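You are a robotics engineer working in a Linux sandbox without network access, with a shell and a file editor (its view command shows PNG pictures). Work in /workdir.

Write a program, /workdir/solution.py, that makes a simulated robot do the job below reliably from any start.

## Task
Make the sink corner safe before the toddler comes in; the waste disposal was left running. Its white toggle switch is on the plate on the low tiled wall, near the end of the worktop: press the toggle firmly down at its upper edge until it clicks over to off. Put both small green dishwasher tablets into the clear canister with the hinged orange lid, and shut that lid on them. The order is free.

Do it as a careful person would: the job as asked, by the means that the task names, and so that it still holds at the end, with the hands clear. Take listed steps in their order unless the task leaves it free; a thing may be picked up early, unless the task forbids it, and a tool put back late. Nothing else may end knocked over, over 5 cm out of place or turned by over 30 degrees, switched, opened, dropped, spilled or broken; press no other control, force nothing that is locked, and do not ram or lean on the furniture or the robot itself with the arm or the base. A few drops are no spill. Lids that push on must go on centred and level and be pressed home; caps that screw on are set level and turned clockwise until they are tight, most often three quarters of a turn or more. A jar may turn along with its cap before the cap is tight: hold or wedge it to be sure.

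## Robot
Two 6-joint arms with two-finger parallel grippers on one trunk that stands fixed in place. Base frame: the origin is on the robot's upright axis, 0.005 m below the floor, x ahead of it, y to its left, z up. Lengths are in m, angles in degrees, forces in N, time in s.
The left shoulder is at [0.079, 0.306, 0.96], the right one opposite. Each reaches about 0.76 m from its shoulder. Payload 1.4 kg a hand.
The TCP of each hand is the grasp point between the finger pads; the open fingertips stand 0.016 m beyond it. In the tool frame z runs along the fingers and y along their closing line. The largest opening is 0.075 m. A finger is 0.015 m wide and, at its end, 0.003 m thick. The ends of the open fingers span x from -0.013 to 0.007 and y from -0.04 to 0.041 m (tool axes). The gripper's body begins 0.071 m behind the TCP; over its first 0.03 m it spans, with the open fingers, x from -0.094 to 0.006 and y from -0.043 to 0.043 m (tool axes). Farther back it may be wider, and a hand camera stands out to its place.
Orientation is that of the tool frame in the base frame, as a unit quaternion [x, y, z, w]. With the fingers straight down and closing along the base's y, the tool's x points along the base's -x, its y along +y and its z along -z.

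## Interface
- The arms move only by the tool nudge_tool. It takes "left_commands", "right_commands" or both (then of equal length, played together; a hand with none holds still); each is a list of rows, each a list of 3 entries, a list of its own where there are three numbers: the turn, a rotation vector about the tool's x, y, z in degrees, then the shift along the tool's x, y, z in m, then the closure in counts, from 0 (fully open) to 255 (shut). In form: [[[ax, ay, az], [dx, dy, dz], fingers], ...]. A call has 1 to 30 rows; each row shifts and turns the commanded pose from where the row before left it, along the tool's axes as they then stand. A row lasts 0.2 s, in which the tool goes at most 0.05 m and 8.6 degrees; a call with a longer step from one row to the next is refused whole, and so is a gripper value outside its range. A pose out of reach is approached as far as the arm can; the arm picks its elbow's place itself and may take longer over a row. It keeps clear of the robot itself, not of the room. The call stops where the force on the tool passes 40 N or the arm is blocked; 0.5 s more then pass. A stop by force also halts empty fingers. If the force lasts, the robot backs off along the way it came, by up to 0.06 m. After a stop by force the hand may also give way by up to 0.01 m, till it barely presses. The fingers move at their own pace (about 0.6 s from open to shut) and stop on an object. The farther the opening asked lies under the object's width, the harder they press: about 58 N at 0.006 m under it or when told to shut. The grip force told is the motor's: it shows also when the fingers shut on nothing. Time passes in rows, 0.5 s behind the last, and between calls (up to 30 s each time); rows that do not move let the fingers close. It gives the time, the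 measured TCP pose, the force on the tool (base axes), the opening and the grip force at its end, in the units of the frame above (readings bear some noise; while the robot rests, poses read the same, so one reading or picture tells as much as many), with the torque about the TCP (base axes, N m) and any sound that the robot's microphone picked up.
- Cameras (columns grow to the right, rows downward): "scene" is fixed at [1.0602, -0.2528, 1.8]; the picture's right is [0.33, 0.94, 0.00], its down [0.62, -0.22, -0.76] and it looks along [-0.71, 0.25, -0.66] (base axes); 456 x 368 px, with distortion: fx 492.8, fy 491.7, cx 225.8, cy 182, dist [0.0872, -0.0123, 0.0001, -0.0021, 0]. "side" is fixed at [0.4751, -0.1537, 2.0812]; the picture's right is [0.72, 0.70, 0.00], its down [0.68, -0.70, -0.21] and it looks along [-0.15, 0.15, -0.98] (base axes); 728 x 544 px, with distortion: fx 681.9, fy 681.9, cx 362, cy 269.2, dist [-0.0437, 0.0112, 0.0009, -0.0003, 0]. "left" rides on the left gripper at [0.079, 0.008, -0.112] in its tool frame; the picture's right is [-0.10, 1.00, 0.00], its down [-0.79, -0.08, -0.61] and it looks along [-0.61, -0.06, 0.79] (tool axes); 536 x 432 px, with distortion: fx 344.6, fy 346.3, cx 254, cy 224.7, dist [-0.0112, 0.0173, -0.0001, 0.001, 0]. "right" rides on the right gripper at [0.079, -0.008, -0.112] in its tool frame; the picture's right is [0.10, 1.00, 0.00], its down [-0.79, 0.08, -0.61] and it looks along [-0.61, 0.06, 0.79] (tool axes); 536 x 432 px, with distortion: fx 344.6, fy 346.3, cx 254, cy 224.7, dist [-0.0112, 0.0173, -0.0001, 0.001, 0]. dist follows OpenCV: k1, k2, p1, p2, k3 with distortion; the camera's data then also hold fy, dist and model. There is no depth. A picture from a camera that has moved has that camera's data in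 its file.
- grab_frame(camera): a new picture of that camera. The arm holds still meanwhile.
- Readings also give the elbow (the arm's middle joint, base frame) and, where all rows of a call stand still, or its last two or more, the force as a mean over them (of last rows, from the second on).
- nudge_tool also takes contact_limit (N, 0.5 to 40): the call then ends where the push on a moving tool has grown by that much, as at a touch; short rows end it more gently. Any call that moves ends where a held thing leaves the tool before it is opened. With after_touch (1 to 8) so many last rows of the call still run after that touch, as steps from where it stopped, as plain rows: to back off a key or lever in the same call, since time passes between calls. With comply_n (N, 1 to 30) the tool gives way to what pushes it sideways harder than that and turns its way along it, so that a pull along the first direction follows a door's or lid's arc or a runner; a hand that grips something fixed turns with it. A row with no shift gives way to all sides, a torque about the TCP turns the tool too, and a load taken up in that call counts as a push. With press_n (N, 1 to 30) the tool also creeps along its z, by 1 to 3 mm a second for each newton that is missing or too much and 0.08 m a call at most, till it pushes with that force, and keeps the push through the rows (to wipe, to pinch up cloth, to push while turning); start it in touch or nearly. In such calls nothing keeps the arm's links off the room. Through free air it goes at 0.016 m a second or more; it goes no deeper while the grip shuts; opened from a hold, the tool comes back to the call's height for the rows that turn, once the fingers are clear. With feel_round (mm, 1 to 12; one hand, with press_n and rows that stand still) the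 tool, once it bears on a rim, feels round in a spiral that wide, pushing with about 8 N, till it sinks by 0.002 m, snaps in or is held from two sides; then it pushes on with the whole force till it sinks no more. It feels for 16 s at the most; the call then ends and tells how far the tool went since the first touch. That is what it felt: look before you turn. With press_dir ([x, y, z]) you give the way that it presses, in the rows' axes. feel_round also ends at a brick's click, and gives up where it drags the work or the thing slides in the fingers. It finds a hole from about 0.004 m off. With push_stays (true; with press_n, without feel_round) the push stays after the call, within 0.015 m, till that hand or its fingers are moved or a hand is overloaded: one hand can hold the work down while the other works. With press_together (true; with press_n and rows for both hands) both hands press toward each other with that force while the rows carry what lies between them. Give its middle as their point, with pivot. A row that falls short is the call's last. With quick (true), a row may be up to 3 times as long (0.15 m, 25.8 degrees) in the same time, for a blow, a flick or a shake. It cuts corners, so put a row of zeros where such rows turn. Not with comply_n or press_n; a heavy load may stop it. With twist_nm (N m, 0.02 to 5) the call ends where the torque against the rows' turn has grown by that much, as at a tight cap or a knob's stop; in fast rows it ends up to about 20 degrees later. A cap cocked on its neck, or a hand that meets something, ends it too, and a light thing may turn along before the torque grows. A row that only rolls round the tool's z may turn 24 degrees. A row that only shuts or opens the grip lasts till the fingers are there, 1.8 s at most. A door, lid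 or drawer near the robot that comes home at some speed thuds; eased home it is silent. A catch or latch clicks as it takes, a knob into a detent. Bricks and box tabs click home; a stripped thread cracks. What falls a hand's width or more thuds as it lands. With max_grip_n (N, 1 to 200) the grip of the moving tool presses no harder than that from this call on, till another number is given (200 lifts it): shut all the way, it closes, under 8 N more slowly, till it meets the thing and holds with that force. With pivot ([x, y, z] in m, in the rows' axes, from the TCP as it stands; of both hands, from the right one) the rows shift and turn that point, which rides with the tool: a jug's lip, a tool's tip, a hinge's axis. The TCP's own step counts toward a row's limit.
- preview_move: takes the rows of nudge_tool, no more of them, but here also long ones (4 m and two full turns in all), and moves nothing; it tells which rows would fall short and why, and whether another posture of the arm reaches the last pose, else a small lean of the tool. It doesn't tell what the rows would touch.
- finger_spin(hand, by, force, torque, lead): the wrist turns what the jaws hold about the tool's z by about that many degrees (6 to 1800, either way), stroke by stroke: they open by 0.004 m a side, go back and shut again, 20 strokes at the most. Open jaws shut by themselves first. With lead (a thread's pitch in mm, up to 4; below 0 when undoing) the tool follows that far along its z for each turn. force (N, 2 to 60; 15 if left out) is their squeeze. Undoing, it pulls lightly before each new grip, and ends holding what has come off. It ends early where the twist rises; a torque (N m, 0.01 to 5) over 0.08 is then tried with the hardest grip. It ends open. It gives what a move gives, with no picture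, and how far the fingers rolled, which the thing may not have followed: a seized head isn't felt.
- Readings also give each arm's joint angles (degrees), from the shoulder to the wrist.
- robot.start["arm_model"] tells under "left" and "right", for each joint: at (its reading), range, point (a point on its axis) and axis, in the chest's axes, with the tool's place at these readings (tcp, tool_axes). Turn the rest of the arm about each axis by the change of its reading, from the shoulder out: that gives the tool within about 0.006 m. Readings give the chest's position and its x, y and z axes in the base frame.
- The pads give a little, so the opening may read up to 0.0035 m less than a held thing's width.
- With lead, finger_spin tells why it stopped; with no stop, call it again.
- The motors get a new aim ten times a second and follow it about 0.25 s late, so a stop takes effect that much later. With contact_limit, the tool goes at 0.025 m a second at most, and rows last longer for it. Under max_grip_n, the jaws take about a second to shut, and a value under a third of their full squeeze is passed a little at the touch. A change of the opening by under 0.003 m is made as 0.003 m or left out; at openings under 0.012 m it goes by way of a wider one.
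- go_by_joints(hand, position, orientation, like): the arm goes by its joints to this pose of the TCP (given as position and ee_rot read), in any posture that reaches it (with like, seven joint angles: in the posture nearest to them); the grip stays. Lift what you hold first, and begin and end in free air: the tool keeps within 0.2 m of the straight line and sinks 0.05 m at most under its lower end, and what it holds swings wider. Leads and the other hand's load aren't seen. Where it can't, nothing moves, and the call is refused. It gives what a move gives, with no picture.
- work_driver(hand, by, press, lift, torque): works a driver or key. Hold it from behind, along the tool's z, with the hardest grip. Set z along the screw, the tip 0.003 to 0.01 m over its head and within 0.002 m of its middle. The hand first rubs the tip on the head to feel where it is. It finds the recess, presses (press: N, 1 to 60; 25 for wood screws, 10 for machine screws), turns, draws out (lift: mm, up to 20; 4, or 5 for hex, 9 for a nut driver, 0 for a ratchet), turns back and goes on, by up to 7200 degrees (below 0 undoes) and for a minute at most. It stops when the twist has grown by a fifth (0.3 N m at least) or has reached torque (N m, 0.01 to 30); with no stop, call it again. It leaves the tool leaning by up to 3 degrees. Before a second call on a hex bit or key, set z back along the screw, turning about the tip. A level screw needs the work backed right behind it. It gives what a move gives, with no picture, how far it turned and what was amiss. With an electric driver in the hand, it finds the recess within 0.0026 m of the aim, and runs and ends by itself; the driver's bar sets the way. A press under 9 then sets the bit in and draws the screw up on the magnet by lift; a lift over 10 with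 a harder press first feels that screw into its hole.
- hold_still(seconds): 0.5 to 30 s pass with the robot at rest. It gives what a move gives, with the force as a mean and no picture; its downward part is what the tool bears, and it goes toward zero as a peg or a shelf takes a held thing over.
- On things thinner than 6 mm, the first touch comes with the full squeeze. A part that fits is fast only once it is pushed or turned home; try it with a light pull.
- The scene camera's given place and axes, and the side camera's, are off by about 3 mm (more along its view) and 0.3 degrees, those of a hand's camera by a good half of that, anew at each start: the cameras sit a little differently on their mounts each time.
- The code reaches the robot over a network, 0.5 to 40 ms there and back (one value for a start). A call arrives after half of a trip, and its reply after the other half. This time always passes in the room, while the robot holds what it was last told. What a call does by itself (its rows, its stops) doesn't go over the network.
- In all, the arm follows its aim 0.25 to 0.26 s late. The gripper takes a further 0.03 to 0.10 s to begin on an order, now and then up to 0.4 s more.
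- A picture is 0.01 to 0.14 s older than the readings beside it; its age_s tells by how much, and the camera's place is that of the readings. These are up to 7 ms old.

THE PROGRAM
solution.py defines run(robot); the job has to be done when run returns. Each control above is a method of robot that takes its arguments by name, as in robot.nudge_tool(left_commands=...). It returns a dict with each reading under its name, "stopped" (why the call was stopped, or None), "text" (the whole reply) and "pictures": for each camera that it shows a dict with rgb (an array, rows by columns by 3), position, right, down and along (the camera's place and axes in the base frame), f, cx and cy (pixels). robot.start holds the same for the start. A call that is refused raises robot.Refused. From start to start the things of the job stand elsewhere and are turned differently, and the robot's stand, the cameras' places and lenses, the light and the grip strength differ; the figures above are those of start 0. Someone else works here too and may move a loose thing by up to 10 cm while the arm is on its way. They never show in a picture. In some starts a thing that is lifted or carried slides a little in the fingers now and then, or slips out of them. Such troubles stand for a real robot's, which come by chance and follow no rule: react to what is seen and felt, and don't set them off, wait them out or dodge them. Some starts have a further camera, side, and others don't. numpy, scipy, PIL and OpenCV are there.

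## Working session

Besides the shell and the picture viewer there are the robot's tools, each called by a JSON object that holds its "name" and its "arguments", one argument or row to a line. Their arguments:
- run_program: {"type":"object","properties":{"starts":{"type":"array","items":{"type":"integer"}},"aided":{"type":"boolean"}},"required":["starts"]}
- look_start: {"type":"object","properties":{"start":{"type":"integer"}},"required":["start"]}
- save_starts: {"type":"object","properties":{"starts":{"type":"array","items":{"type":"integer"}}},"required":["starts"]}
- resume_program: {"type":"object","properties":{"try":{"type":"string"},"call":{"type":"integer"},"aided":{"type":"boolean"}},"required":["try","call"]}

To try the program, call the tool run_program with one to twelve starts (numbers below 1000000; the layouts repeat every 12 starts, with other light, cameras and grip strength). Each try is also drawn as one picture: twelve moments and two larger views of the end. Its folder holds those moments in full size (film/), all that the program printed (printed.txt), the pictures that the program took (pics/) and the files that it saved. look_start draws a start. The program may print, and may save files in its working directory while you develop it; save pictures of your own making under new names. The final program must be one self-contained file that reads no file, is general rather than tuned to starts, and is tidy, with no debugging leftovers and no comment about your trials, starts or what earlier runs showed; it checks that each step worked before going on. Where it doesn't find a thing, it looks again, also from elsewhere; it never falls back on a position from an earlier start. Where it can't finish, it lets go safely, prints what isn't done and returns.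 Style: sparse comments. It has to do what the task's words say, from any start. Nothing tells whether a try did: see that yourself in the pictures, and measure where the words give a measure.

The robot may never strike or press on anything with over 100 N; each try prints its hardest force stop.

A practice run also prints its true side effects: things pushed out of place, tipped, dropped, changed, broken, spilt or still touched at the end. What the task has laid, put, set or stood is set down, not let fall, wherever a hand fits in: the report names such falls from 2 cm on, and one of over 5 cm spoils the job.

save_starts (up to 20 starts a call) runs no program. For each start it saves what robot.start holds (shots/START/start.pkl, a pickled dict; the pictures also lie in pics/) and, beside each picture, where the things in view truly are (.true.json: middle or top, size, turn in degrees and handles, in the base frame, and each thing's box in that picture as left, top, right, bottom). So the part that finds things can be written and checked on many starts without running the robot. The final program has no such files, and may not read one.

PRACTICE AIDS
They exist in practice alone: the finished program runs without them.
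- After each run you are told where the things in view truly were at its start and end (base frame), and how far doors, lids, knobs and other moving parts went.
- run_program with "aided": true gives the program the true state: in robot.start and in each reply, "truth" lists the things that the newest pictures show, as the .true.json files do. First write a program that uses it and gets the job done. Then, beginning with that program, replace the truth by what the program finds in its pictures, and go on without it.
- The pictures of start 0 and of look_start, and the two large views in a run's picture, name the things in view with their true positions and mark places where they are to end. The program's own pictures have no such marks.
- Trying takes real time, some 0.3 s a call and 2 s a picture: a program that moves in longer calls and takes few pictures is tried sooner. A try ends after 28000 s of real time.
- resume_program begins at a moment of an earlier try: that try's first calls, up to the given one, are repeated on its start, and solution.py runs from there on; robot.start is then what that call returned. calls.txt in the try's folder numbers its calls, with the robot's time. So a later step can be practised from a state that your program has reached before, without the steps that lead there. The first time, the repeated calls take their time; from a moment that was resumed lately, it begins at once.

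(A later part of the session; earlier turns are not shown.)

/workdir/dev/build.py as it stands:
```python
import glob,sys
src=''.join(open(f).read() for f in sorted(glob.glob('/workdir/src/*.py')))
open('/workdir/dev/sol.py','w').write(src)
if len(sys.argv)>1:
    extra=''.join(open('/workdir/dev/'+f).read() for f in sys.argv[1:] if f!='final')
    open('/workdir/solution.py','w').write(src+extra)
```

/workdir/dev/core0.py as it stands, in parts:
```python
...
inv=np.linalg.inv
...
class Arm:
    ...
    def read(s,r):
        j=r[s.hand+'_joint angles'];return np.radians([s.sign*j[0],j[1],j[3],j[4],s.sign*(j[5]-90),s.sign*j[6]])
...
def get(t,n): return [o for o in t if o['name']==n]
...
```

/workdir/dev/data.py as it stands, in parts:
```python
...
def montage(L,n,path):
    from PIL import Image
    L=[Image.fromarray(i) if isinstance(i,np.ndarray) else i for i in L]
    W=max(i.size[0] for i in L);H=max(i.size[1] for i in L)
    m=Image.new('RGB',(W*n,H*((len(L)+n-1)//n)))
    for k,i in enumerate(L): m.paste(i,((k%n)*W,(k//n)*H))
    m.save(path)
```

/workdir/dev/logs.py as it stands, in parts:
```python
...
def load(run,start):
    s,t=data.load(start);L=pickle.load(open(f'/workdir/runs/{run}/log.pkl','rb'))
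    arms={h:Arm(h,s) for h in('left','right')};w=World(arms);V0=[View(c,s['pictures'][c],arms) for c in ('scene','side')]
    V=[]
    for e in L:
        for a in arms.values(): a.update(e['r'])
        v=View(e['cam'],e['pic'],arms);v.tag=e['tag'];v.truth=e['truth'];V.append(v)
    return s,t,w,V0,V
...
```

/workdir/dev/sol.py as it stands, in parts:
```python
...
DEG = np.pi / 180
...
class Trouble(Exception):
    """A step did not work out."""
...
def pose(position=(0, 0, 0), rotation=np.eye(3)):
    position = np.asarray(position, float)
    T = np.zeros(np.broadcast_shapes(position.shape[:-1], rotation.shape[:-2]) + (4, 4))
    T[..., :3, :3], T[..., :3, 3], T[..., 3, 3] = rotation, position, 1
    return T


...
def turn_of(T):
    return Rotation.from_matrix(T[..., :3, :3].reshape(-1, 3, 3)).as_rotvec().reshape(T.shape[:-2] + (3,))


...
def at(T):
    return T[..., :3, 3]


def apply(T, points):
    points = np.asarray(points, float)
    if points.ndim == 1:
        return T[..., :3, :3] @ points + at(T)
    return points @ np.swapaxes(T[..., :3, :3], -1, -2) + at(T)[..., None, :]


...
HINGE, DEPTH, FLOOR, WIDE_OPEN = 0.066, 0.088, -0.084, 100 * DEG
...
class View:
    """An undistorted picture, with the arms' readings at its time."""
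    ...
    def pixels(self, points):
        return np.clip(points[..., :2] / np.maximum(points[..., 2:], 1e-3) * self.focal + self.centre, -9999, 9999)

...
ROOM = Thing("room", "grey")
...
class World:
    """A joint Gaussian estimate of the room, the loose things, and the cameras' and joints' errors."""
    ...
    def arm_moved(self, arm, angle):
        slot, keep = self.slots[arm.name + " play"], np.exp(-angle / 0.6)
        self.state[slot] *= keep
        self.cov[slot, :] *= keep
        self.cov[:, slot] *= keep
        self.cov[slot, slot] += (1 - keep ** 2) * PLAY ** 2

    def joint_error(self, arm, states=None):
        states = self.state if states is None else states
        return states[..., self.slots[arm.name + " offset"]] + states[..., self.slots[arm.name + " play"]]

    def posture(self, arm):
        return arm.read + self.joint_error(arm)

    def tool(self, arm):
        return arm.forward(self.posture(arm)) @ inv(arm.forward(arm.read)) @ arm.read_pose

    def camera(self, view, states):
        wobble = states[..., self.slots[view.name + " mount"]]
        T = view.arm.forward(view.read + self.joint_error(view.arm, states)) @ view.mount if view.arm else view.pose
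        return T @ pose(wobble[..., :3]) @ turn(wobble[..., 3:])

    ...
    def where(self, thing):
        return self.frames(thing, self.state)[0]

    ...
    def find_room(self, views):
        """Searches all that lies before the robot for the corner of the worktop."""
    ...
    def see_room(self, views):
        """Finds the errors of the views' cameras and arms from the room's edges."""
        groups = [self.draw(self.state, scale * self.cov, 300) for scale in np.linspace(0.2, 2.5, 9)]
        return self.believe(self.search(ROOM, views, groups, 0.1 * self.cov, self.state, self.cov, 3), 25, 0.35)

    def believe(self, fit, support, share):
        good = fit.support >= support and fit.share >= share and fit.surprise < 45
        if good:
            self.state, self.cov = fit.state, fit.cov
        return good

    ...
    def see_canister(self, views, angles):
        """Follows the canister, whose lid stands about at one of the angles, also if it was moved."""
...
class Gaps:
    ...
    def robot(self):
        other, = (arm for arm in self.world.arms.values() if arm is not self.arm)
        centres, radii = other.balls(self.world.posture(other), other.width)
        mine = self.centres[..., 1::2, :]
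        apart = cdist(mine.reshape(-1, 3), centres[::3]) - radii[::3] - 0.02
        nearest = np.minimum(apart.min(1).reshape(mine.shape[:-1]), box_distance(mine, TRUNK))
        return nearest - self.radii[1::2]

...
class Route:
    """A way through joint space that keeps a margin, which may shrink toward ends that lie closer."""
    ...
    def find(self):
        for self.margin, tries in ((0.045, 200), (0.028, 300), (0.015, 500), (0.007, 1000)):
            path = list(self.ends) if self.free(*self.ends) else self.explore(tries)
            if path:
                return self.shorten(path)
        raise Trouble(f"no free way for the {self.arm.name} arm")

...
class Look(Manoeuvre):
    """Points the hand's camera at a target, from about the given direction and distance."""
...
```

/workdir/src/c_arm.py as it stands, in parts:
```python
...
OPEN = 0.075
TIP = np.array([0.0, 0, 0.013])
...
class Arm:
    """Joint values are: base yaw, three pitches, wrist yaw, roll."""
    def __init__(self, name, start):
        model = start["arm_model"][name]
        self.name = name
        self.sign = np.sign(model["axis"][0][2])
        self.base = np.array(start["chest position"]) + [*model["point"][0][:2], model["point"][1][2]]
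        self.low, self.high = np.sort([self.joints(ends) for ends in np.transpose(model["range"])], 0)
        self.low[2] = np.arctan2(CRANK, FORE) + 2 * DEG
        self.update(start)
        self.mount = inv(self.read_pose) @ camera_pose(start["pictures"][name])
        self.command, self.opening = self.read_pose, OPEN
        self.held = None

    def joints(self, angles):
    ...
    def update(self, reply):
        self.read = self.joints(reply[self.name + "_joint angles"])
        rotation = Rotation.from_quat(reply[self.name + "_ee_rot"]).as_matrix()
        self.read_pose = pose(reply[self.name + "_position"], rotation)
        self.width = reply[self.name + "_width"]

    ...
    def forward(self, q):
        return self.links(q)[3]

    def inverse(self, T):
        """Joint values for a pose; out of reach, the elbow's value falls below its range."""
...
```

```bash
cd /workdir && df -h . | tail -1; head -20 runs/007_start4/calls.txt | cut -c1-150; python3 - <<'E'
p='/workdir/src/c_arm.py';s=open(p).read()
s=s.replace('''        self.command, self.opening = self.read_pose, OPEN
        self.held = None
''','''        self.command, self.aim, self.trim, self.opening = self.read_pose, self.read, 0, OPEN
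        self.held = self.held_up = None
''')
open(p,'w').write(s)
E
cat > src/h_driver.py <<'E'


# ---------------------------------------------------------------- driving the robot

HOME = np.array([0, -35, 125, 30, 0, 0]) * DEG
STIFFNESS = np.array([80, 80, 80, 10, 10, 10])
GRIP_FORCE = 25


class Driver:
    """Moves the arms by the world's estimate of where they truly are, and takes pictures."""

    def __init__(self, robot):
        self.robot = robot
        self.arms = {name: Arm(name, robot.start) for name in ("left", "right")}
        self.world = World(self.arms)
        self.fixed = [name for name in ("scene", "side") if name in robot.start["pictures"]]
        self.heard = ""

    def view(self, camera):
        return View(camera, self.robot.grab_frame(camera=camera)["pictures"][camera], self.arms)

    def send(self, arm, aims):
        """Commands the motors through these joint values, one row each."""
        closure = round(255 * (1 - np.clip(arm.opening / OPEN, 0, 1)))
        aims = np.clip(aims, arm.low, arm.high)
        poses = arm.forward(aims)
        steps = inv(np.r_[[arm.command], poses[:-1]]) @ poses
        rows = [[(turn_of(step) / DEG).tolist(), at(step).tolist(), closure] for step in steps]
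        try:
            reply = self.robot.nudge_tool(**{arm.name + "_commands": rows}, max_grip_n=GRIP_FORCE)
        except self.robot.Refused as refusal:
            raise Trouble(f"a move was refused: {refusal}") from refusal
        before = arm.read
        for each in self.arms.values():
            each.update(reply)
        self.world.arm_moved(arm, np.abs(arm.read - before).max())
        self.heard = str(reply.get("heard", ""))
        arm.command, arm.aim = poses[-1], aims[-1]
        if reply["stopped"] or any("as far as the arm can" in key for key in reply):
            arm.command, arm.aim, arm.trim = arm.read_pose, arm.read, 0
            raise Trouble(f"the {arm.name} arm did not get there: {reply['stopped'] or 'out of reach'}")

    def follow(self, arm, postures, stride):
        """Goes through the postures, easing in and out, by at most the stride a row."""
        corners = np.r_[[arm.aim], np.clip(postures - self.world.joint_error(arm) + arm.trim, arm.low, arm.high)]
        q = np.linspace(corners[:-1], corners[1:], 30, axis=1).reshape(-1, 6)
        T = arm.forward(q)
        steps = inv(T[:-1]) @ T[1:]
        angles = np.maximum(norm(turn_of(steps), axis=1), np.abs(np.diff(q, axis=0)).max(1))
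        length = np.r_[0, np.cumsum(np.maximum(norm(at(steps), axis=1), angles / 3) / stride + 1e-9)]
        marks = np.linspace(0, length[-1], int(length[-1] / 26) + 2)
        for first, last in zip(marks, marks[1:]):
            ticks = np.arange(1, np.ceil(last - first) + 4)
            pace = np.minimum(np.minimum(ticks, ticks[::-1]), 4)
            done = first + (last - first) * np.cumsum(pace) / pace.sum()
            self.send(arm, np.transpose([np.interp(done, length, joint) for joint in q.T]))

    def rest(self, arm, rows=2):
        self.send(arm, [arm.aim] * rows)

    def grip(self, arm, opening):
        if opening != arm.opening:
            arm.opening = opening
            self.rest(arm, 3)

    def travel(self, arm, posture):
        path = Route(self.world, arm, posture, max(arm.width, arm.opening)).find()
        arm.trim = 0
        self.follow(arm, path[1:], 0.025 if arm.held is None else 0.016)

    def glide(self, arm, poses, stride=0.008):
        """Goes straight through nearby poses."""
        self.follow(arm, arm.inverse(np.array(poses)), stride)

    def settle(self, arm, T, tolerance=0.0015):
        """Makes up for sag and friction till the tool stands at the pose."""
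        for _ in range(5):
            miss = inv(self.world.tool(arm)) @ T
            if norm(at(miss)) < tolerance and norm(turn_of(miss)) < 12 * tolerance:
                break
            if norm(at(miss)) > 0.025:
                raise Trouble(f"something holds the {arm.name} hand back")
            correction = 0.7 * (arm.inverse(T) - self.world.posture(arm))
            arm.trim = arm.trim + correction
            self.send(arm, arm.aim + np.outer([0.5, 1], correction))

    def bear_down(self, arm, T, forces):
        """Presses down at the pose with each of the forces in turn, and yields the tool's height over it."""
        q = arm.inverse(T)
        heights = apply(arm.forward(q + 1e-4 * np.eye(6)), TIP)[:, 2]
        lever = (heights - apply(T, TIP)[2]) / 1e-4
        for force in forces:
            self.follow(arm, np.array([q - force * lever / STIFFNESS]), 0.01)
            yield apply(self.world.tool(arm), TIP)[2] - apply(T, TIP)[2]
E
cat > src/i_job.py <<'E'


# ---------------------------------------------------------------- the job

class Job(Driver):

    def __init__(self, robot):
        super().__init__(robot)
        self.working = None

    def best(self, manoeuvre, what, *details):
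        plan = min((manoeuvre(self.world, arm, *details) for arm in self.arms.values()), key=lambda p: p.cost)
        if not plan.possible:
            raise Trouble(f"no hand gets at {what}")
        return plan

    def use(self, arm):
        """Only one arm is out over the worktop at a time."""
        if self.working not in (None, arm):
            self.travel(self.working, HOME)
        self.working = arm

    def go(self, arm, T):
        self.use(arm)
        self.travel(arm, arm.inverse(T))
        self.rest(arm)

    def look(self, arm, spot, direction, distance):
        room = self.world.where(ROOM)
        plan = Look(self.world, arm, apply(room, spot), room[:3, :3] @ direction, distance)
        if not plan.possible:
            raise Trouble(f"the {arm.name} hand finds no place to look from")
        self.go(arm, plan.path[0])
        if arm.held is None:
            self.grip(arm, OPEN)
        return self.view(arm.name)

    def find_corner(self):
        views = [View(name, self.robot.start["pictures"][name], self.arms) for name in self.fixed]
        for share in (0.45, 0.4, 0.35, 0.3):
            if self.world.believe(self.world.find_room(views), 30, share):
                self.world.see_canister(views, [WIDE_OPEN])
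                return
            views = [self.view(name) for name in self.fixed]
        raise Trouble("the sink corner is not in sight")

    def calibrate(self, arm):
        """Learns the joints' errors from pictures of the tiled wall."""
        good = 0
        for direction in ((-1, 1, 1), (-0.1, 1, 0.4), (-0.4, 1, 1.4), (-1, 1, 0.3), (0.2, 1, 0.8)):
            good += self.world.see_room([self.look(arm, (0, 0, -0.04), direction, 0.33)])
            if good == 2:
                return
        raise Trouble(f"the {arm.name} camera does not find the wall")

    def prepare(self):
        self.find_corner()
        for arm in self.arms.values():
            self.travel(arm, HOME)
        for arm in self.arms.values():
            self.calibrate(arm)
E
cat > dev/shim.py <<'E'


import pickle, time
np.set_printoptions(precision=1, suppress=True, linewidth=200)
class Spy:
    def __init__(s, robot):
        s.r = robot; s.start = robot.start; s.Refused = robot.Refused; s.log = []; s.truth = {}; s.t = 0; s.note('start', {}, robot.start)
    def note(s, name, kw, r):
        d = {k: v for k, v in r.items() if k != 'pictures'}
        d['pictures'] = {c: {k: v for k, v in p.items() if k != 'rgb'} for c, p in r.get('pictures', {}).items()}
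        s.log.append((name, kw, d)); s.t = r.get('t', s.t)
        for n in {o['name'] for o in r.get('truth', [])}: s.truth[n] = [o for o in r['truth'] if o['name'] == n]
        if name == 'nudge_tool': s.last = r
        if r.get('heard'): print('   heard', len(s.log) - 1, r['heard'])
        return r
    def __getattr__(s, name):
        return lambda **kw: s.note(name, kw, getattr(s.r, name)(**kw))
E
cat > dev/exp1.py <<'E'

def run(robot):
    spy = Spy(robot); j = Job(spy); w = j.world
    try:
        j.prepare()
        for a in j.arms: print(a, w[a + ' offset'] / DEG)
        sw = spy.truth['disposal switch'][0]; print('room err', (w['room'][:3] - sw['pivot']) * 1e3, spy.t)
        f = j.best(Flick, 'the switch'); arm = f.arm; print(arm.name, f.cost, f.choice / DEG, 'z', (inv(w.where(ROOM)) @ f.path[0])[:3, 2].round(2).tolist(), 'y', (inv(w.where(ROOM)) @ f.path[0])[:3, 1].round(2).tolist())
        tip = lambda: apply(inv(w.where(ROOM)) @ w.tool(arm), TIP) * 1e3
        j.go(arm, f.path[0]); print(tip(), w.see_room([j.view(arm.name)]), tip())
        j.grip(arm, 0)
        j.glide(arm, f.path[1:2]); j.settle(arm, f.path[1]); print(tip(), w.see_room([j.view(arm.name)]), tip())
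        j.settle(arm, f.path[1]); print(tip(), apply(inv(w.where(ROOM)) @ f.path[1], TIP) * 1e3)
        F = np.arange(0, 14, .75); n = 0
        for force, h in zip(F, j.bear_down(arm, f.path[2], F)):
            now = spy.truth['disposal switch'][0]['now']
            print(force, tip(), now, spy.last[arm.name + '_wrist_force'], (arm.aim - arm.read) / DEG)
            n += now < 5
            if n > 1 or h < -.03: break
        j.view(arm.name)
        j.glide(arm, f.path[2::-1]); j.grip(arm, OPEN); w.see_room([j.view(arm.name)]); print(spy.truth['disposal switch'][0]['now'])
        for d in ((-1, .6, .2), (-.2, 1, .3), (-1, 1, .8)): w.see_room([j.look(arm, (0, 0, 0), d, .19)])
    finally:
        pickle.dump(spy.log, open('log.pkl', 'wb'))
E
python3 dev/build.py shim.py exp1.py
```

```text
/dev/vda        252G  1.9G   80G   3% /
1 3.4 s nudge_tool
2 6.8 s nudge_tool
3 12.9 s nudge_tool
4 13.7 s nudge_tool
5 13.7 s grab_frame
6 18.0 s nudge_tool
7 18.7 s nudge_tool
8 18.8 s grab_frame
9 20.4 s nudge_tool
10 21.1 s nudge_tool
11 21.1 s grab_frame
12 23.7 s nudge_tool
13 24.5 s nudge_tool
14 24.5 s grab_frame
15 27.1 s nudge_tool
16 27.8 s nudge_tool
17 27.8 s grab_frame
18 31.7 s nudge_tool
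19 32.5 s nudge_tool
20 32.5 s grab_frame
```

{"name": "run_program", "arguments": {
  "starts": [0,2,8,19],
  "aided": true
}}

```text
start 0: the program ran to its end; ended at 140 s after 60 calls; force stops 0; side effects: none; picture: runs/008_start0/film.png
truly, at the start (base frame, m): disposal switch middle [0.476, -0.261, 1.039], turned to 40.0 degrees (shut 0.0, open 40.0); dishwasher tablet middle [0.588, 0.18, 0.928], turned 57.0 degrees; vacuum canister middle [0.454, 0.03, 0.969], turned 20.0 degrees; dishwasher tablet middle [0.514, 0.233, 0.928], turned -48.0 degrees; vacuum canister lid middle [0.424, 0.112, 1.078], turned to 100.0 degrees (shut 0.0, open 100.0); dishwasher start button middle [0.398, 0.263, 0.796], slid to -0.0 (shut 0.0, open 0.002); vacuum canister pump middle [0.399, 0.18, 1.053], slid to -0.0 (shut 0.0, open 0.03); drying mat middle [0.51, 0.042, 0.923], its own corners [[0.692, -0.073, 0.925], [0.701, 0.127, 0.925], [0.337, 0.144, 0.923], [0.325, -0.045, 0.924]], 97% lying open
truly, at the end (base frame, m): disposal switch middle [0.476, -0.261, 1.031], turned to -0.0 degrees (shut 0.0, open 40.0); dishwasher tablet middle [0.588, 0.18, 0.928], turned 57.0 degrees; vacuum canister middle [0.454, 0.03, 0.969], turned 20.0 degrees; dishwasher tablet middle [0.514, 0.233, 0.928], turned -48.0 degrees; vacuum canister lid middle [0.424, 0.112, 1.078], turned to 100.0 degrees (shut 0.0, open 100.0); vacuum canister pump middle [0.399, 0.18, 1.053], slid to -0.0 (shut 0.0, open 0.03); drying mat middle [0.51, 0.042, 0.923], its own corners [[0.692, -0.073, 0.925], [0.701, 0.127, 0.925], [0.337, 0.144, 0.923], [0.325, -0.045, 0.924]], 97% lying open; shelf riser middle [0.403, -0.429, 1.235], turned 91.0 degrees; pill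 bottle middle [0.39, -0.387, 1.37], turned 106.0 degrees; pill bottle middle [0.436, -0.387, 1.378], turned 112.0 degrees; medicine basket middle [0.403, -0.429, 1.397], turned 91.0 degrees; pill bottle cap middle [0.39, -0.387, 1.408], turned 106.0 degrees; travel tumbler middle [0.543, -0.448, 1.23], turned 91.0 degrees; pill bottle middle [0.387, -0.434, 1.388], turned 90.0 degrees; bottle nipple middle [0.68, -0.172, 0.948], turned 91.0 degrees; pacifier middle [0.652, 0.012, 0.945], turned 92.0 degrees
truly, parts that move: disposal switch turns from 0 (shut) to 40 (open) degrees: 40 at the start, -0 to 40 on the way, -0 at the end; vacuum canister lid turns from 0 (shut) to 100 (open) degrees: 100 at the start, 100 to 100 on the way, 100 at the end; dishwasher start button slides from 0 (shut) to 2 (open) mm: -0 at the start, -0 to -0 on the way, -0 at the end; vacuum canister pump slides from 0 (shut) to 30 (open) mm: -0 at the start, -0 to -0 on the way, -0 at the end
left [-0.4 -1.1  0.5  0.3  0.3 -2.1]
right [-0.4 -0.3 -0.6  0.7  0.4  0.2]
room err [ 0.1 -2.6  3.3] 68.9
right 0.002142571846231115 [[130.9  48.9   5.    0.4]] z [0.57, -0.7, -0.43] y [0.56, 0.71, -0.43]
[-25.9  48.   52.1] True [-25.5  51.3  49.2]
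[ 4.3 12.5 28.3] True [ 4.4 13.1 27. ]
[ 2.8 10.8 28.1] [ 3.8 11.3 28.6]
0.0 [ 5.3 11.1 14.9] 39.9 [2.9, 3.4, 2.5] [-0.2 -0.   0.8 -0.5 -0.3 -0. ]
0.75 [ 5.5 11.1 14.5] 39.8 [2.1, 1.5, 3.2] [-0.2  0.3  0.8 -0.  -1.  -0.1]
1.5 [ 5.5 10.6 14.4] 39.7 [2.3, 1.7, 2.1] [-0.2  0.5  0.7  0.5 -1.7  0.4]
2.25 [ 5.5 11.6 14. ] 39.7 [2.7, 1.1, 3.8] [-0.3  0.7  0.9  0.7 -2.2  0.4]
3.0 [ 5.5 11.1 13.8] 39.6 [-1.0, -0.3, 2.8] [-0.2  0.9  1.1  0.8 -2.7  0.4]
3.75 [ 5.5 11.5 13.6] 39.4 [3.7, 2.1, 5.5] [-0.3  1.1  1.2  1.1 -3.1  0.5]
4.5 [ 5.7 11.5 13.2] 39.3 [-1.9, -3.4, 2.8] [-0.2  1.3  1.4  1.2 -3.6  0.3]
5.25 [ 5.7 11.7 13.1] 39.2 [0.6, 1.6, 5.0] [-0.2  1.5  1.5  1.4 -4.1  0.4]
6.0 [ 5.7 12.  12.6] 39.0 [-0.9, -0.7, 5.4] [-0.3  1.7  1.7  1.6 -4.6  0.5]
6.75 [ 5.7 11.6 12.4] 38.9 [-1.3, -2.2, 4.9] [-0.2  1.8  1.9  1.7 -5.1  0.4]
7.5 [ 5.7 12.9 12.3] 38.7 [-1.2, -0.2, 7.0] [-0.3  2.   2.   1.9 -5.5  0.7]
8.25 [ 5.8 12.7 12.1] 38.5 [-0.5, -0.6, 6.9] [-0.3  2.2  2.2  2.2 -6.   0.8]
9.0 [ 5.8 12.6 11.7] 38.3 [-1.0, -2.6, 7.6] [-0.2  2.3  2.6  2.1 -6.6  0.8]
9.75 [ 5.6 12.9 11.5] 38.0 [0.7, 0.7, 10.0] [-0.3  2.4  2.8  2.1 -7.1  0.7]
10.5 [ 5.7 13.1 11.3] 37.7 [0.3, 1.2, 12.4] [-0.3  2.6  2.9  2.4 -7.7  0.9]
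11.25 [ 5.7 12.4 11.1] 37.7 [-0.7, -0.6, 9.5] [-0.2  2.8  3.   2.6 -8.1  0.9]
12.0 [ 5.6 13.4 10.9] 37.6 [-1.9, -1.2, 9.2] [-0.3  3.   3.3  2.9 -8.7  1. ]
   heard 45 click
12.75 [ 5.1 15.9  2.9] -0.0 [-1.0, 0.2, 11.5] [-0.3  2.9  2.9  3.3 -7.8  1.3]
13.5 [ 5.  16.   2.7] -0.0 [-2.7, -3.3, 9.3] [-0.3  2.9  3.3  2.9 -8.2  1.2]
-0.0

start 2: the program ran to its end; ended at 127 s after 51 calls; force stops 0; side effects: none; picture: runs/008_start2/film.png
truly, at the start (base frame, m): disposal switch middle [0.793, -0.112, 1.041], turned to 40.0 degrees (shut 0.0, open 40.0); dishwasher tablet middle [0.624, 0.418, 0.929], turned 21.0 degrees; vacuum canister middle [0.61, 0.148, 0.97], turned 33.0 degrees; dishwasher tablet middle [0.514, 0.228, 0.929], turned 129.0 degrees; vacuum canister lid middle [0.562, 0.221, 1.08], turned to 100.0 degrees (shut 0.0, open 100.0); dishwasher start button middle [0.398, 0.241, 0.798], slid to -0.0 (shut 0.0, open 0.002); vacuum canister pump middle [0.523, 0.282, 1.054], slid to -0.0 (shut 0.0, open 0.03); vacuum indicator peg middle [0.524, 0.214, 1.108], slid to -0.0 (shut 0.0, open 0.01); dishwasher program dial middle [0.604, 0.428, 0.804], turned to 0.0 degrees (shut 0.0, open 240.0); vacuum canister release button middle [0.586, 0.251, 1.108], slid to -0.0 (shut 0.0, open 0.004); drying mat middle [0.631, 0.139, 0.925], its own corners [[0.842, 0.172, 0.927], [0.725, 0.327, 0.926], [0.424, 0.107, 0.925], [0.55, -0.051, 0.925]], 100% lying open; dishwasher power button middle [0.655, 0.458, 0.798], slid to -0.0 (shut 0.0, open 0.002)
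truly, at the end (base frame, m): disposal switch middle [0.793, -0.112, 1.033], turned to -0.0 degrees (shut 0.0, open 40.0); dishwasher tablet middle [0.624, 0.418, 0.929], turned 21.0 degrees; vacuum canister middle [0.61, 0.148, 0.97], turned 33.0 degrees; dishwasher tablet middle [0.514, 0.228, 0.929], turned 129.0 degrees; vacuum canister lid middle [0.562, 0.221, 1.08], turned to 100.0 degrees (shut 0.0, open 100.0); vacuum canister pump middle [0.523, 0.282, 1.054], slid to -0.0 (shut 0.0, open 0.03); vacuum indicator peg middle [0.524, 0.214, 1.108], slid to -0.0 (shut 0.0, open 0.01); vacuum canister release button middle [0.586, 0.251, 1.108], slid to -0.0 (shut 0.0, open 0.004); dishwasher start button middle [0.398, 0.241, 0.798], slid to -0.0 (shut 0.0, open 0.002); drying mat middle [0.631, 0.139, 0.925], its own corners [[0.842, 0.172, 0.927], [0.725, 0.327, 0.926], [0.424, 0.107, 0.925], [0.55, -0.051, 0.925]], 100% lying open; shelf riser middle [0.844, -0.289, 1.237], turned 130.0 degrees; pill bottle middle [0.808, -0.264, 1.372], turned 146.0 degrees; pill bottle middle [0.843, -0.235, 1.379], turned 151.0 degrees; medicine basket middle [0.844, -0.289, 1.399], turned 130.0 degrees; travel tumbler middle [0.964, -0.213, 1.232], turned 130.0 degrees; bottle nipple middle [0.893, 0.087, 0.949], turned 130.0 degrees
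truly, parts that move: disposal switch turns from 0 (shut) to 40 (open) degrees: 40 at the start, -0 to 40 on the way, -0 at the end; vacuum canister lid turns from 0 (shut) to 100 (open) degrees: 100 at the start, 100 to 100 on the way, 100 at the end; dishwasher start button slides from 0 (shut) to 2 (open) mm: -0 at the start, -0 to -0 on the way, -0 at the end; vacuum canister pump slides from 0 (shut) to 30 (open) mm: -0 at the start, -0 to -0 on the way, -0 at the end; vacuum indicator peg slides from 0 (shut) to 10 (open) mm: -0 at the start, -0 to -0 on the way, -0 at the end; dishwasher program dial turns from 0 (shut) to 240 (open) degrees: 0 at the start, 0 to 0 on the way, 0 at the end; vacuum canister release button slides from 0 (shut) to 4 (open) mm: -0 at the start, -0 to -0 on the way, -0 at the end; dishwasher power button slides from 0 (shut) to 2 (open) mm: -0 at the start, -0 to -0 on the way, -0 at the end
left [0.9 0.9 1.  2.4 0.8 0.5]
right [-0.1  0.1  0.3 -0.5 -0.  -1.5]
room err [ 1.6  1.4 -1.7] 52.7
right 0.24052297126740058 [[ 96.5  34.5 105.4   0.2]] z [0.5, -0.86, -0.09] y [-0.13, -0.18, 0.97]
[-22.5  58.   41.9] True [-20.5  60.7  40.5]
[ 2.2 11.8 31. ] True [ 2.3 12.8 30.8]
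[ 2.3 12.8 30.8] [ 2.1 12.3 31.1]
0.0 [ 3.7 12.2 16.2] 39.5 [-9.1, -3.1, 0.8] [-0.1  0.7  0.2  1.1 -0.1  0. ]
0.75 [ 3.6 12.3 15.9] 39.5 [-6.5, -3.1, 0.3] [-0.1  1.   0.7  1.6 -0.3 -0.2]
1.5 [ 3.6 12.3 15.2] 39.4 [-4.7, -2.2, 3.8] [-0.1  1.4  1.2  2.3 -0.3 -0.4]
2.25 [ 3.8 12.6 14.8] 39.4 [4.0, 2.2, 4.3] [-0.2  1.8  1.1  3.8 -0.3 -0.6]
3.0 [ 3.9 12.3 14.4] 38.7 [2.6, 1.2, 3.5] [-0.1  2.4  0.3  6.3 -0.3 -0.8]
3.75 [ 3.9 12.3 13.3] 38.7 [-8.5, -1.5, 5.0] [-0.1  2.7  1.1  6.5 -0.2 -0.8]
4.5 [ 3.9 12.4 13. ] 38.5 [-1.7, -0.8, 5.2] [-0.1  3.1  1.4  7.2 -0.3 -1.1]
5.25 [ 4.1 13.  12.5] 38.1 [-0.8, -0.1, 6.0] [-0.1  3.5  1.8  7.7 -0.3 -1.3]
6.0 [ 4.6 13.8 12.1] 37.7 [-0.4, 0.2, 6.7] [-0.2  3.9  1.7  9.4 -0.4 -1.4]
6.75 [ 4.  12.6 11.1] 37.6 [-0.6, 1.0, 8.6] [-0.1  4.1  2.5  9.6 -0.5 -1.6]
7.5 [ 4.1 12.8  9.9] 36.8 [-0.1, 0.9, 8.8] [-0.2  4.5  2.8 10.6 -0.6 -1.9]
   heard 35 click
8.25 [ 4.5 15.5 -1.7] -0.0 [-5.8, -0.4, 8.0] [-0.4  5.   1.9 10.8 -0.8 -1.8]
9.0 [ 4.6 15.4 -2.4] -0.0 [-7.0, -1.6, 8.3] [-0.4  5.   3.1 10.6 -1.  -1.9]
-0.0

start 8: the program ran to its end; ended at 113 s after 47 calls; force stops 0; side effects: none; picture: runs/008_start8/film.png
truly, at the start (base frame, m): disposal switch middle [0.494, -0.308, 1.038], turned to 40.0 degrees (shut 0.0, open 40.0); dishwasher tablet middle [0.591, 0.204, 0.927], turned -16.0 degrees; vacuum canister middle [0.53, 0.055, 0.968], turned -28.0 degrees; dishwasher tablet middle [0.389, 0.163, 0.927], turned 180.0 degrees; vacuum canister lid middle [0.57, 0.134, 1.076], turned to 100.0 degrees (shut 0.0, open 100.0); vacuum canister pump middle [0.604, 0.197, 1.05], slid to -0.0 (shut 0.0, open 0.03); vacuum indicator peg middle [0.545, 0.164, 1.104], slid to -0.0 (shut 0.0, open 0.01); vacuum canister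 release button middle [0.608, 0.128, 1.105], slid to -0.0 (shut 0.0, open 0.004); drying mat middle [0.558, -0.009, 0.922], its own corners [[0.732, -0.133, 0.924], [0.751, 0.064, 0.924], [0.413, 0.109, 0.922], [0.363, -0.084, 0.922]], 95% lying open
truly, at the end (base frame, m): disposal switch middle [0.494, -0.308, 1.03], turned to -0.0 degrees (shut 0.0, open 40.0); dishwasher tablet middle [0.591, 0.204, 0.927], turned -16.0 degrees; vacuum canister middle [0.53, 0.055, 0.968], turned -28.0 degrees; dishwasher tablet middle [0.389, 0.163, 0.927], turned 180.0 degrees; vacuum canister lid middle [0.57, 0.134, 1.076], turned to 100.0 degrees (shut 0.0, open 100.0); vacuum indicator peg middle [0.545, 0.164, 1.104], slid to -0.0 (shut 0.0, open 0.01); vacuum canister pump middle [0.604, 0.197, 1.05], slid to -0.0 (shut 0.0, open 0.03); vacuum canister release button middle [0.608, 0.128, 1.105], slid to -0.0 (shut 0.0, open 0.004); drying mat middle [0.558, -0.009, 0.922], its own corners [[0.732, -0.133, 0.924], [0.751, 0.064, 0.924], [0.413, 0.109, 0.922], [0.363, -0.084, 0.922]], 95% lying open; shelf riser middle [0.406, -0.47, 1.234], turned 86.0 degrees; pill bottle middle [0.398, -0.427, 1.369], turned 101.0 degrees; pill bottle middle [0.443, -0.43, 1.377], turned 107.0 degrees; medicine basket middle [0.406, -0.47, 1.396], turned 86.0 degrees; pill bottle cap middle [0.398, -0.427, 1.406], turned 101.0 degrees; travel tumbler middle [0.544, -0.501, 1.229], turned 86.0 degrees; pill bottle middle [0.435, -0.476, 1.372], turned 110.0 degrees
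truly, parts that move: disposal switch turns from 0 (shut) to 40 (open) degrees: 40 at the start, -0 to 40 on the way, -0 at the end; vacuum canister lid turns from 0 (shut) to 100 (open) degrees: 100 at the start, 100 to 100 on the way, 100 at the end; vacuum canister pump slides from 0 (shut) to 30 (open) mm: -0 at the start, -0 to -0 on the way, -0 at the end; vacuum indicator peg slides from 0 (shut) to 10 (open) mm: -0 at the start, -0 to -0 on the way, -0 at the end; vacuum canister release button slides from 0 (shut) to 4 (open) mm: -0 at the start, -0 to -0 on the way, -0 at the end
left [ 0.4  0.7  0.4  1.7 -1.4  2.9]
right [ 0.5 -2.5  2.1 -3.1  0.1 -0.2]
room err [3.3 1.3 0.3] 62.8
right 0.0016624244309047277 [[132.4  47.8   3.8   0.4]] z [0.55, -0.7, -0.45] y [0.54, 0.71, -0.45]
[-26.   47.9  51.7] True [-25.2  48.1  47. ]
[ 3.6 11.4 27.6] True [ 3.4 10.5 28. ]
[ 3.4 10.5 28. ] [ 3.7 11.3 28.5]
0.0 [ 4.6 10.2 16.5] 39.2 [3.6, 2.6, 4.9] [-0.1  0.5  0.7  0.1 -1.1 -0. ]
0.75 [ 4.7 10.  16.3] 39.2 [3.3, 2.7, 5.1] [-0.1  0.8  0.5  0.8 -1.8  0.3]
1.5 [ 4.5  9.8 16.1] 39.2 [1.6, 0.3, 3.6] [-0.1  1.1  0.6  0.9 -2.3  0.2]
2.25 [ 4.9  9.7 15.8] 38.8 [2.4, 2.9, 5.9] [-0.1  1.4  0.6  1.4 -2.7  0.7]
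3.0 [ 4.8 10.  15.6] 38.6 [3.4, 2.5, 6.5] [-0.1  1.6  0.7  1.8 -3.2  0.8]
3.75 [ 4.9 10.4 15.2] 38.5 [0.8, 1.8, 5.8] [-0.1  1.8  0.8  2.  -3.7  0.8]
4.5 [ 4.8 11.3 15. ] 38.3 [-2.4, -2.0, 4.0] [-0.2  2.   1.1  2.1 -4.2  0.8]
5.25 [ 4.7 10.5 14.9] 38.1 [1.5, 2.0, 8.5] [-0.1  2.2  1.3  2.3 -4.7  1. ]
6.0 [ 4.7 10.7 14.6] 37.6 [0.3, 0.8, 6.3] [-0.1  2.4  1.4  2.5 -5.2  1. ]
   heard 33 click
6.75 [ 2.9 14.2  4.8] -0.0 [-1.0, 0.0, 6.2] [-0.2  2.4  1.   2.2 -4.1  0.6]
7.5 [ 2.9 14.4  4.7] -0.0 [-2.9, -0.6, 3.9] [-0.2  2.3  1.6  2.  -4.5  0.7]
-0.0

start 19: the program crashed; ended at 48 s after 15 calls; force stops 0; side effects: none; picture: runs/008_start19/film.png
truly, at the start (base frame, m): disposal switch middle [0.796, 0.061, 1.04], turned to 40.0 degrees (shut 0.0, open 40.0); dishwasher tablet middle [0.574, 0.57, 0.928], turned 166.0 degrees; vacuum canister middle [0.543, 0.253, 0.97], turned -108.0 degrees; dishwasher tablet middle [0.448, 0.426, 0.928], turned -74.0 degrees; vacuum canister lid middle [0.626, 0.225, 1.079], turned to 100.0 degrees (shut 0.0, open 100.0); dishwasher start button middle [0.357, 0.358, 0.797], slid to -0.0 (shut 0.0, open 0.002); tea box middle [0.55, -0.618, 0.876], turned -131.0 degrees; cocoa tin middle [0.594, -0.588, 1.031], turned -104.0 degrees; dishwasher program dial middle [0.537, 0.57, 0.803], turned to 0.0 degrees (shut 0.0, open 240.0); crumb tin middle [0.52, -0.66, 1.031], turned -148.0 degrees; drying mat middle [0.601, 0.288, 0.924], its own corners [[0.802, 0.368, 0.926], [0.649, 0.487, 0.926], [0.412, 0.234, 0.924], [0.548, 0.092, 0.924]], 94% lying open; gelatin box middle [0.467, -0.708, 0.876], turned -131.0 degrees
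truly, at the end (base frame, m): disposal switch middle [0.796, 0.061, 1.04], turned to 40.0 degrees (shut 0.0, open 40.0); dishwasher tablet middle [0.574, 0.57, 0.928], turned 166.0 degrees; vacuum canister middle [0.543, 0.253, 0.97], turned -108.0 degrees; dishwasher tablet middle [0.448, 0.426, 0.928], turned -74.0 degrees; vacuum canister lid middle [0.626, 0.225, 1.079], turned to 100.0 degrees (shut 0.0, open 100.0); vacuum canister pump middle [0.695, 0.203, 1.053], slid to -0.0 (shut 0.0, open 0.03); drying mat middle [0.601, 0.288, 0.924], its own corners [[0.802, 0.368, 0.926], [0.649, 0.487, 0.926], [0.412, 0.234, 0.924], [0.548, 0.092, 0.924]], 94% lying open; bottle nipple middle [0.868, 0.271, 0.948], turned 138.0 degrees; pacifier middle [0.714, 0.378, 0.944], turned 144.0 degrees; shelf riser middle [0.87, -0.107, 1.236], turned 138.0 degrees; travel tumbler middle [0.979, -0.017, 1.231], turned 138.0 degrees; pill bottle middle [0.831, -0.088, 1.371], turned 153.0 degrees; plastic cup middle [0.864, 0.403, 1.017], turned 138.0 degrees; pill bottle middle [0.861, -0.054, 1.378], turned 159.0 degrees; medicine basket middle [0.87, -0.107, 1.398], turned 138.0 degrees; dishwasher program dial middle [0.537, 0.57, 0.803], turned to 0.0 degrees (shut 0.0, open 240.0)
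truly, parts that move: disposal switch turns from 0 (shut) to 40 (open) degrees: 40 at the start, 40 to 40 on the way, 40 at the end; vacuum canister lid turns from 0 (shut) to 100 (open) degrees: 100 at the start, 100 to 100 on the way, 100 at the end; dishwasher start button slides from 0 (shut) to 2 (open) mm: -0 at the start, -0 to -0 on the way, -0 at the end; dishwasher program dial turns from 0 (shut) to 240 (open) degrees: 0 at the start, 0 to 0 on the way, 0 at the end; vacuum canister pump slides from 0 (shut) to 30 (open) mm: -0 at the start, -0 to -0 on the way, -0 at the end
left [0.6 0.4 0.3 2.8 0.2 4.5]
right [-0.2 -0.7  0.6 -0.  -1.1  0.2]
room err [0.1 0.6 4.2] 48.2
Traceback (most recent call last):
  File "solution.py", line 1258, in run
    f = j.best(Flick, 'the switch'); arm = f.arm; print(arm.name, f.cost, f.choice / DEG, 'z', (inv(w.where(ROOM)) @ f.path[0])[:3, 2].round(2).tolist(), 'y', (inv(w.where(ROOM)) @ f.path[0])[:3, 1].round(2).tolist())
  File "solution.py", line 1186, in best
    raise Trouble(f"no hand gets at {what}")
<run_path>.Trouble: no hand gets at the switch
```

```bash
cd /workdir && wc -l src/*.py; cat > dev/replay.py <<'E'
import pickle,glob,sys,os,numpy as np
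from PIL import Image
class End(BaseException): pass
class Replay:
    class Refused(Exception): pass
    def __init__(s,run):
        s.dir=f'/workdir/runs/{run}';s.log=pickle.load(open(s.dir+'/log.pkl','rb'));s.k=-1;s.start=s.next('start')
    def next(s,name,**kw):
        s.k+=1
        if s.k>=len(s.log) or s.log[s.k][0]!=name: raise End(s.k)
        return s.get(s.k)
    def get(s,k):
        d=s.log[k][2]
        for c,p in d['pictures'].items(): p['rgb']=np.array(Image.open(f'{s.dir}/pics/{k:03d}_{c}.png').convert('RGB'))
        return d
    def __getattr__(s,name): return lambda **kw:s.next(name,**kw)
def views(run,S):
    r=Replay(run);arms={h:S.Arm(h,r.start) for h in('left','right')};w=S.World(arms);V0=[S.View(c,r.start['pictures'][c],arms) for c in ('scene','side')];V=[]
    for k,(n,kw,d) in enumerate(r.log):
        if n=='nudge_tool':
            for a in arms.values(): a.update(d)
        if n=='grab_frame':
            v=S.View(kw['camera'],r.get(k)['pictures'][kw['camera']],arms);v.k=k;v.truth=d.get('truth');V.append(v)
    return w,V0,V
E
cat > dev/t_tog.py <<'E'
from logs import *
import replay,sol
ims=[]
for run in('008_start0','008_start2','008_start8'):
    w,V0,V=replay.views(run,sol);w.believe(w.find_room(V0),0,0)
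    for v in V:
        w.arm_moved(v.arm,1);w.see_room([v])
        if v.name=='left': continue
        C=inv(w.camera(v,w.state))@w.where(ROOM);P=apply(C,[[0,.01,0],[0,.0225,.0082],[0,.0225,-.0082],[0,0,0]]);px=v.pixels(P);k=P[0,2]/v.focal[0]*3000;c=px[0]
        im=cv2.warpAffine(v.rgb.astype(np.uint8),np.array([[k,0,110-k*c[0]],[0,k,110-k*c[1]]]),(220,220),flags=cv2.INTER_CUBIC)
        for a,col in zip(px[1:],((255,0,0),(0,200,0),(0,0,255))): cv2.circle(im,tuple((k*(a-c)+110).astype(int)),2,col,-1)
        ims.append(im)
data.montage(ims,8,'/workdir/pics/a.png')
E
export OMP_NUM_THREADS=1 OPENBLAS_NUM_THREADS=1; cd dev && time python3 t_tog.py
```

```text
   74 src/a_head.py
  126 src/b_shapes.py
  107 src/c_arm.py
  182 src/d_vision.py
  271 src/e_world.py
  102 src/f_space.py
  215 src/g_moves.py
   95 src/h_driver.py
   61 src/i_job.py
 1233 totalTraceback (most recent call last):
  File "/workdir/dev/t_tog.py", line 5, in <module>
    w,V0,V=replay.views(run,sol);w.believe(w.find_room(V0),0,0)
           ~~~~~~~~~~~~^^^^^^^^^
  File "/workdir/dev/replay.py", line 23, in views
    v=S.View(kw['camera'],r.get(k)['pictures'][kw['camera']],arms);v.k=k;v.truth=d.get('truth');V.append(v)
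                          ~~~~~^^^
  File "/workdir/dev/replay.py", line 14, in get
    for c,p in d['pictures'].items(): p['rgb']=np.array(Image.open(f'{s.dir}/pics/{k:03d}_{c}.png').convert('RGB'))
                                                        ~~~~~~~~~~^^^^^^^^^^^^^^^^^^^^^^^^^^^^^^^^^
    fp = builtins.open(filename, "rb")
FileNotFoundError: [Errno 2] No such file or directory: '/workdir/runs/008_start0/pics/006_left.png'

real	0m0.436s
user	0m0.363s
sys	0m0.046s
```

View /workdir/pics/a.png

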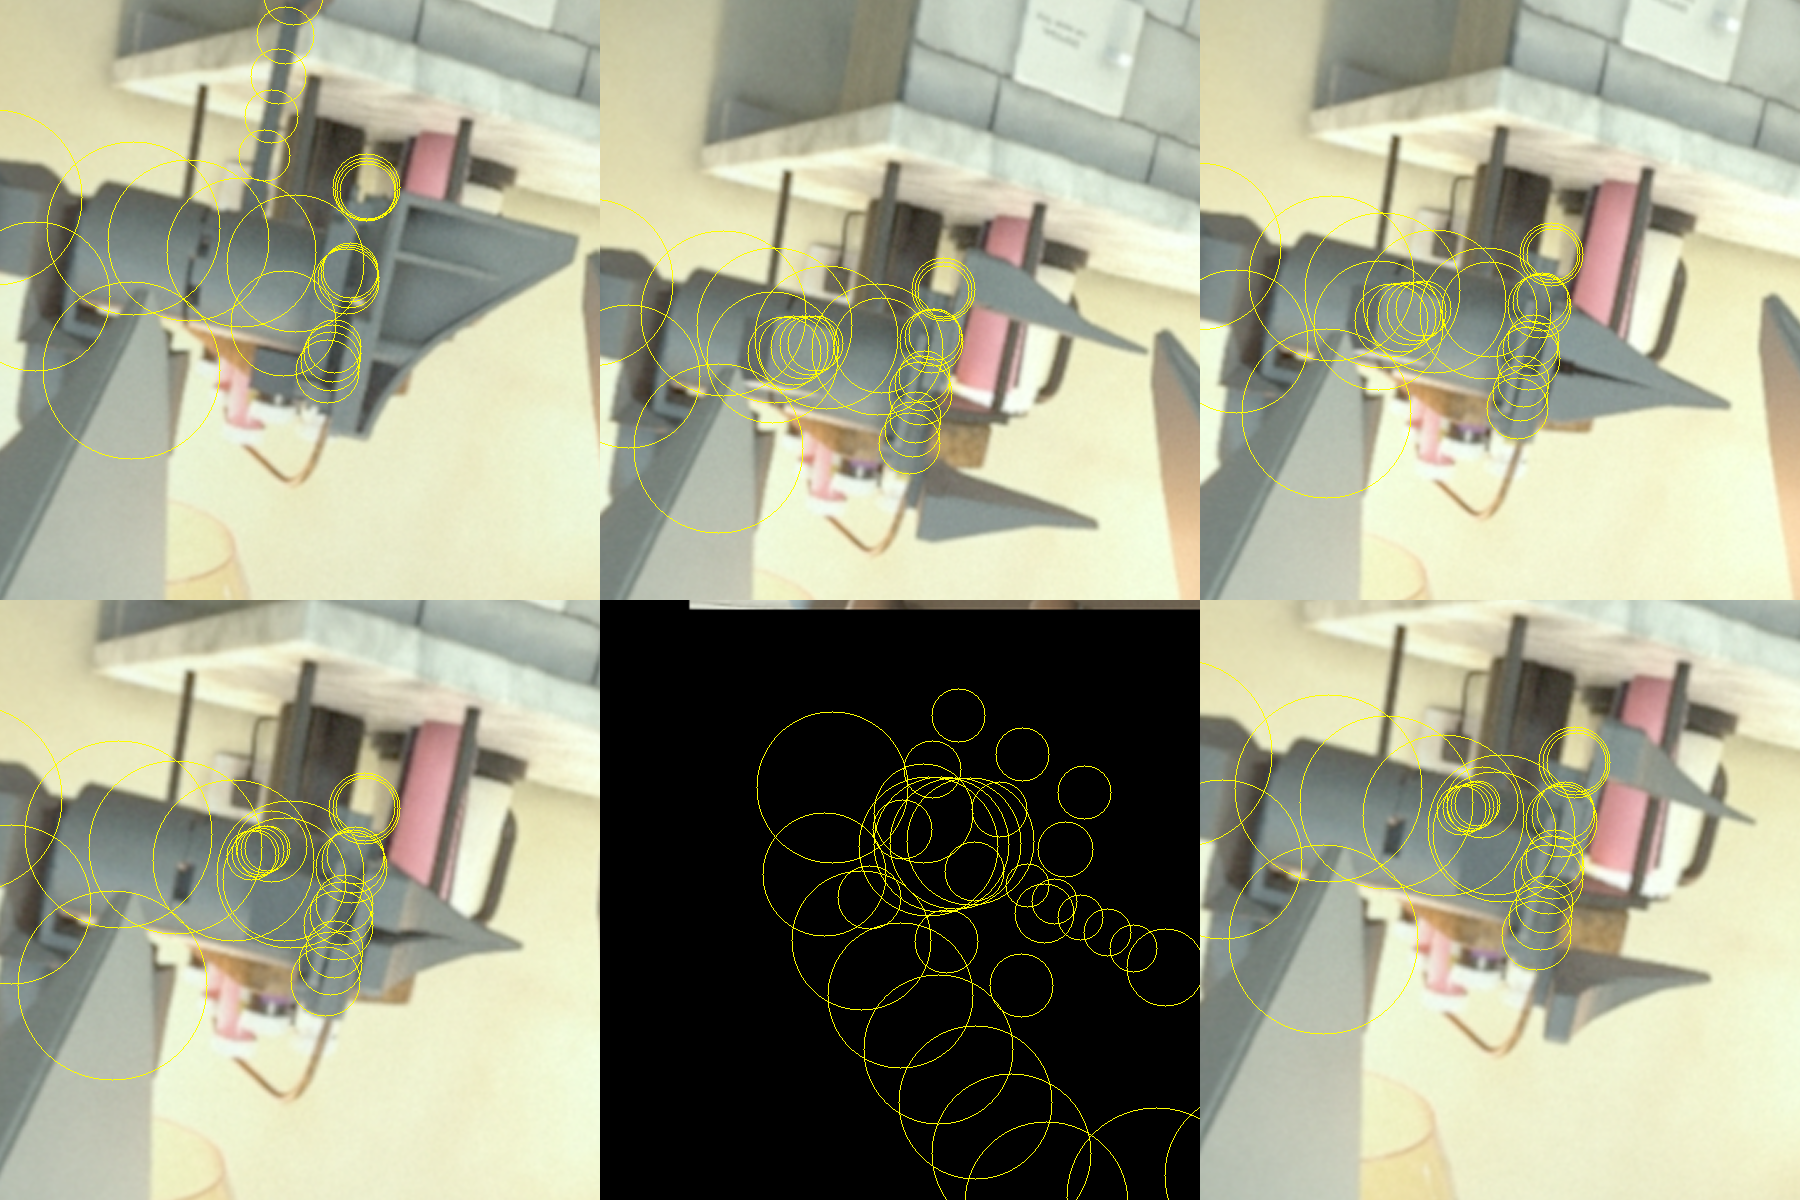

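```bash
cd /workdir && ls runs/008_start0/pics/*.png | xargs -n1 basename | tr '\n' ' '; grep grab runs/008_start0/calls.txt | cut -d' ' -f1 | tr '\n' ' '; python3 - <<'E'
p='/workdir/dev/replay.py';s=open(p).read()
s=s.replace("s.k=-1;","s.k=-1;s.files=dict(zip([k for k,e in enumerate(s.log) if e[0]=='grab_frame'],sorted((f for f in glob.glob(s.dir+'/pics/*.png') if '/000_' not in f[-15:]),key=lambda f:int(os.path.basename(f).split('_')[0]))));")
s=s.replace("Image.open(f'{s.dir}/pics/{k:03d}_{c}.png')","Image.open(s.files[k] if k else f'{s.dir}/pics/000_{c}.png')")
open(p,'w').write(s)
E
export OMP_NUM_THREADS=1 OPENBLAS_NUM_THREADS=1; cd dev && rm ../pics/a.png; time python3 t_tog.py
```

```text
000_left.png 000_right.png 000_scene.png 000_side.png 009_left.png 013_left.png 020_right.png 026_right.png 030_right.png 034_right.png 063_right.png 068_right.png 072_right.png 075_right.png 079_right.png 6 9 14 18 21 24 47 51 54 57 60 
real	0m42.778s
user	0m44.674s
sys	0m0.607s
```

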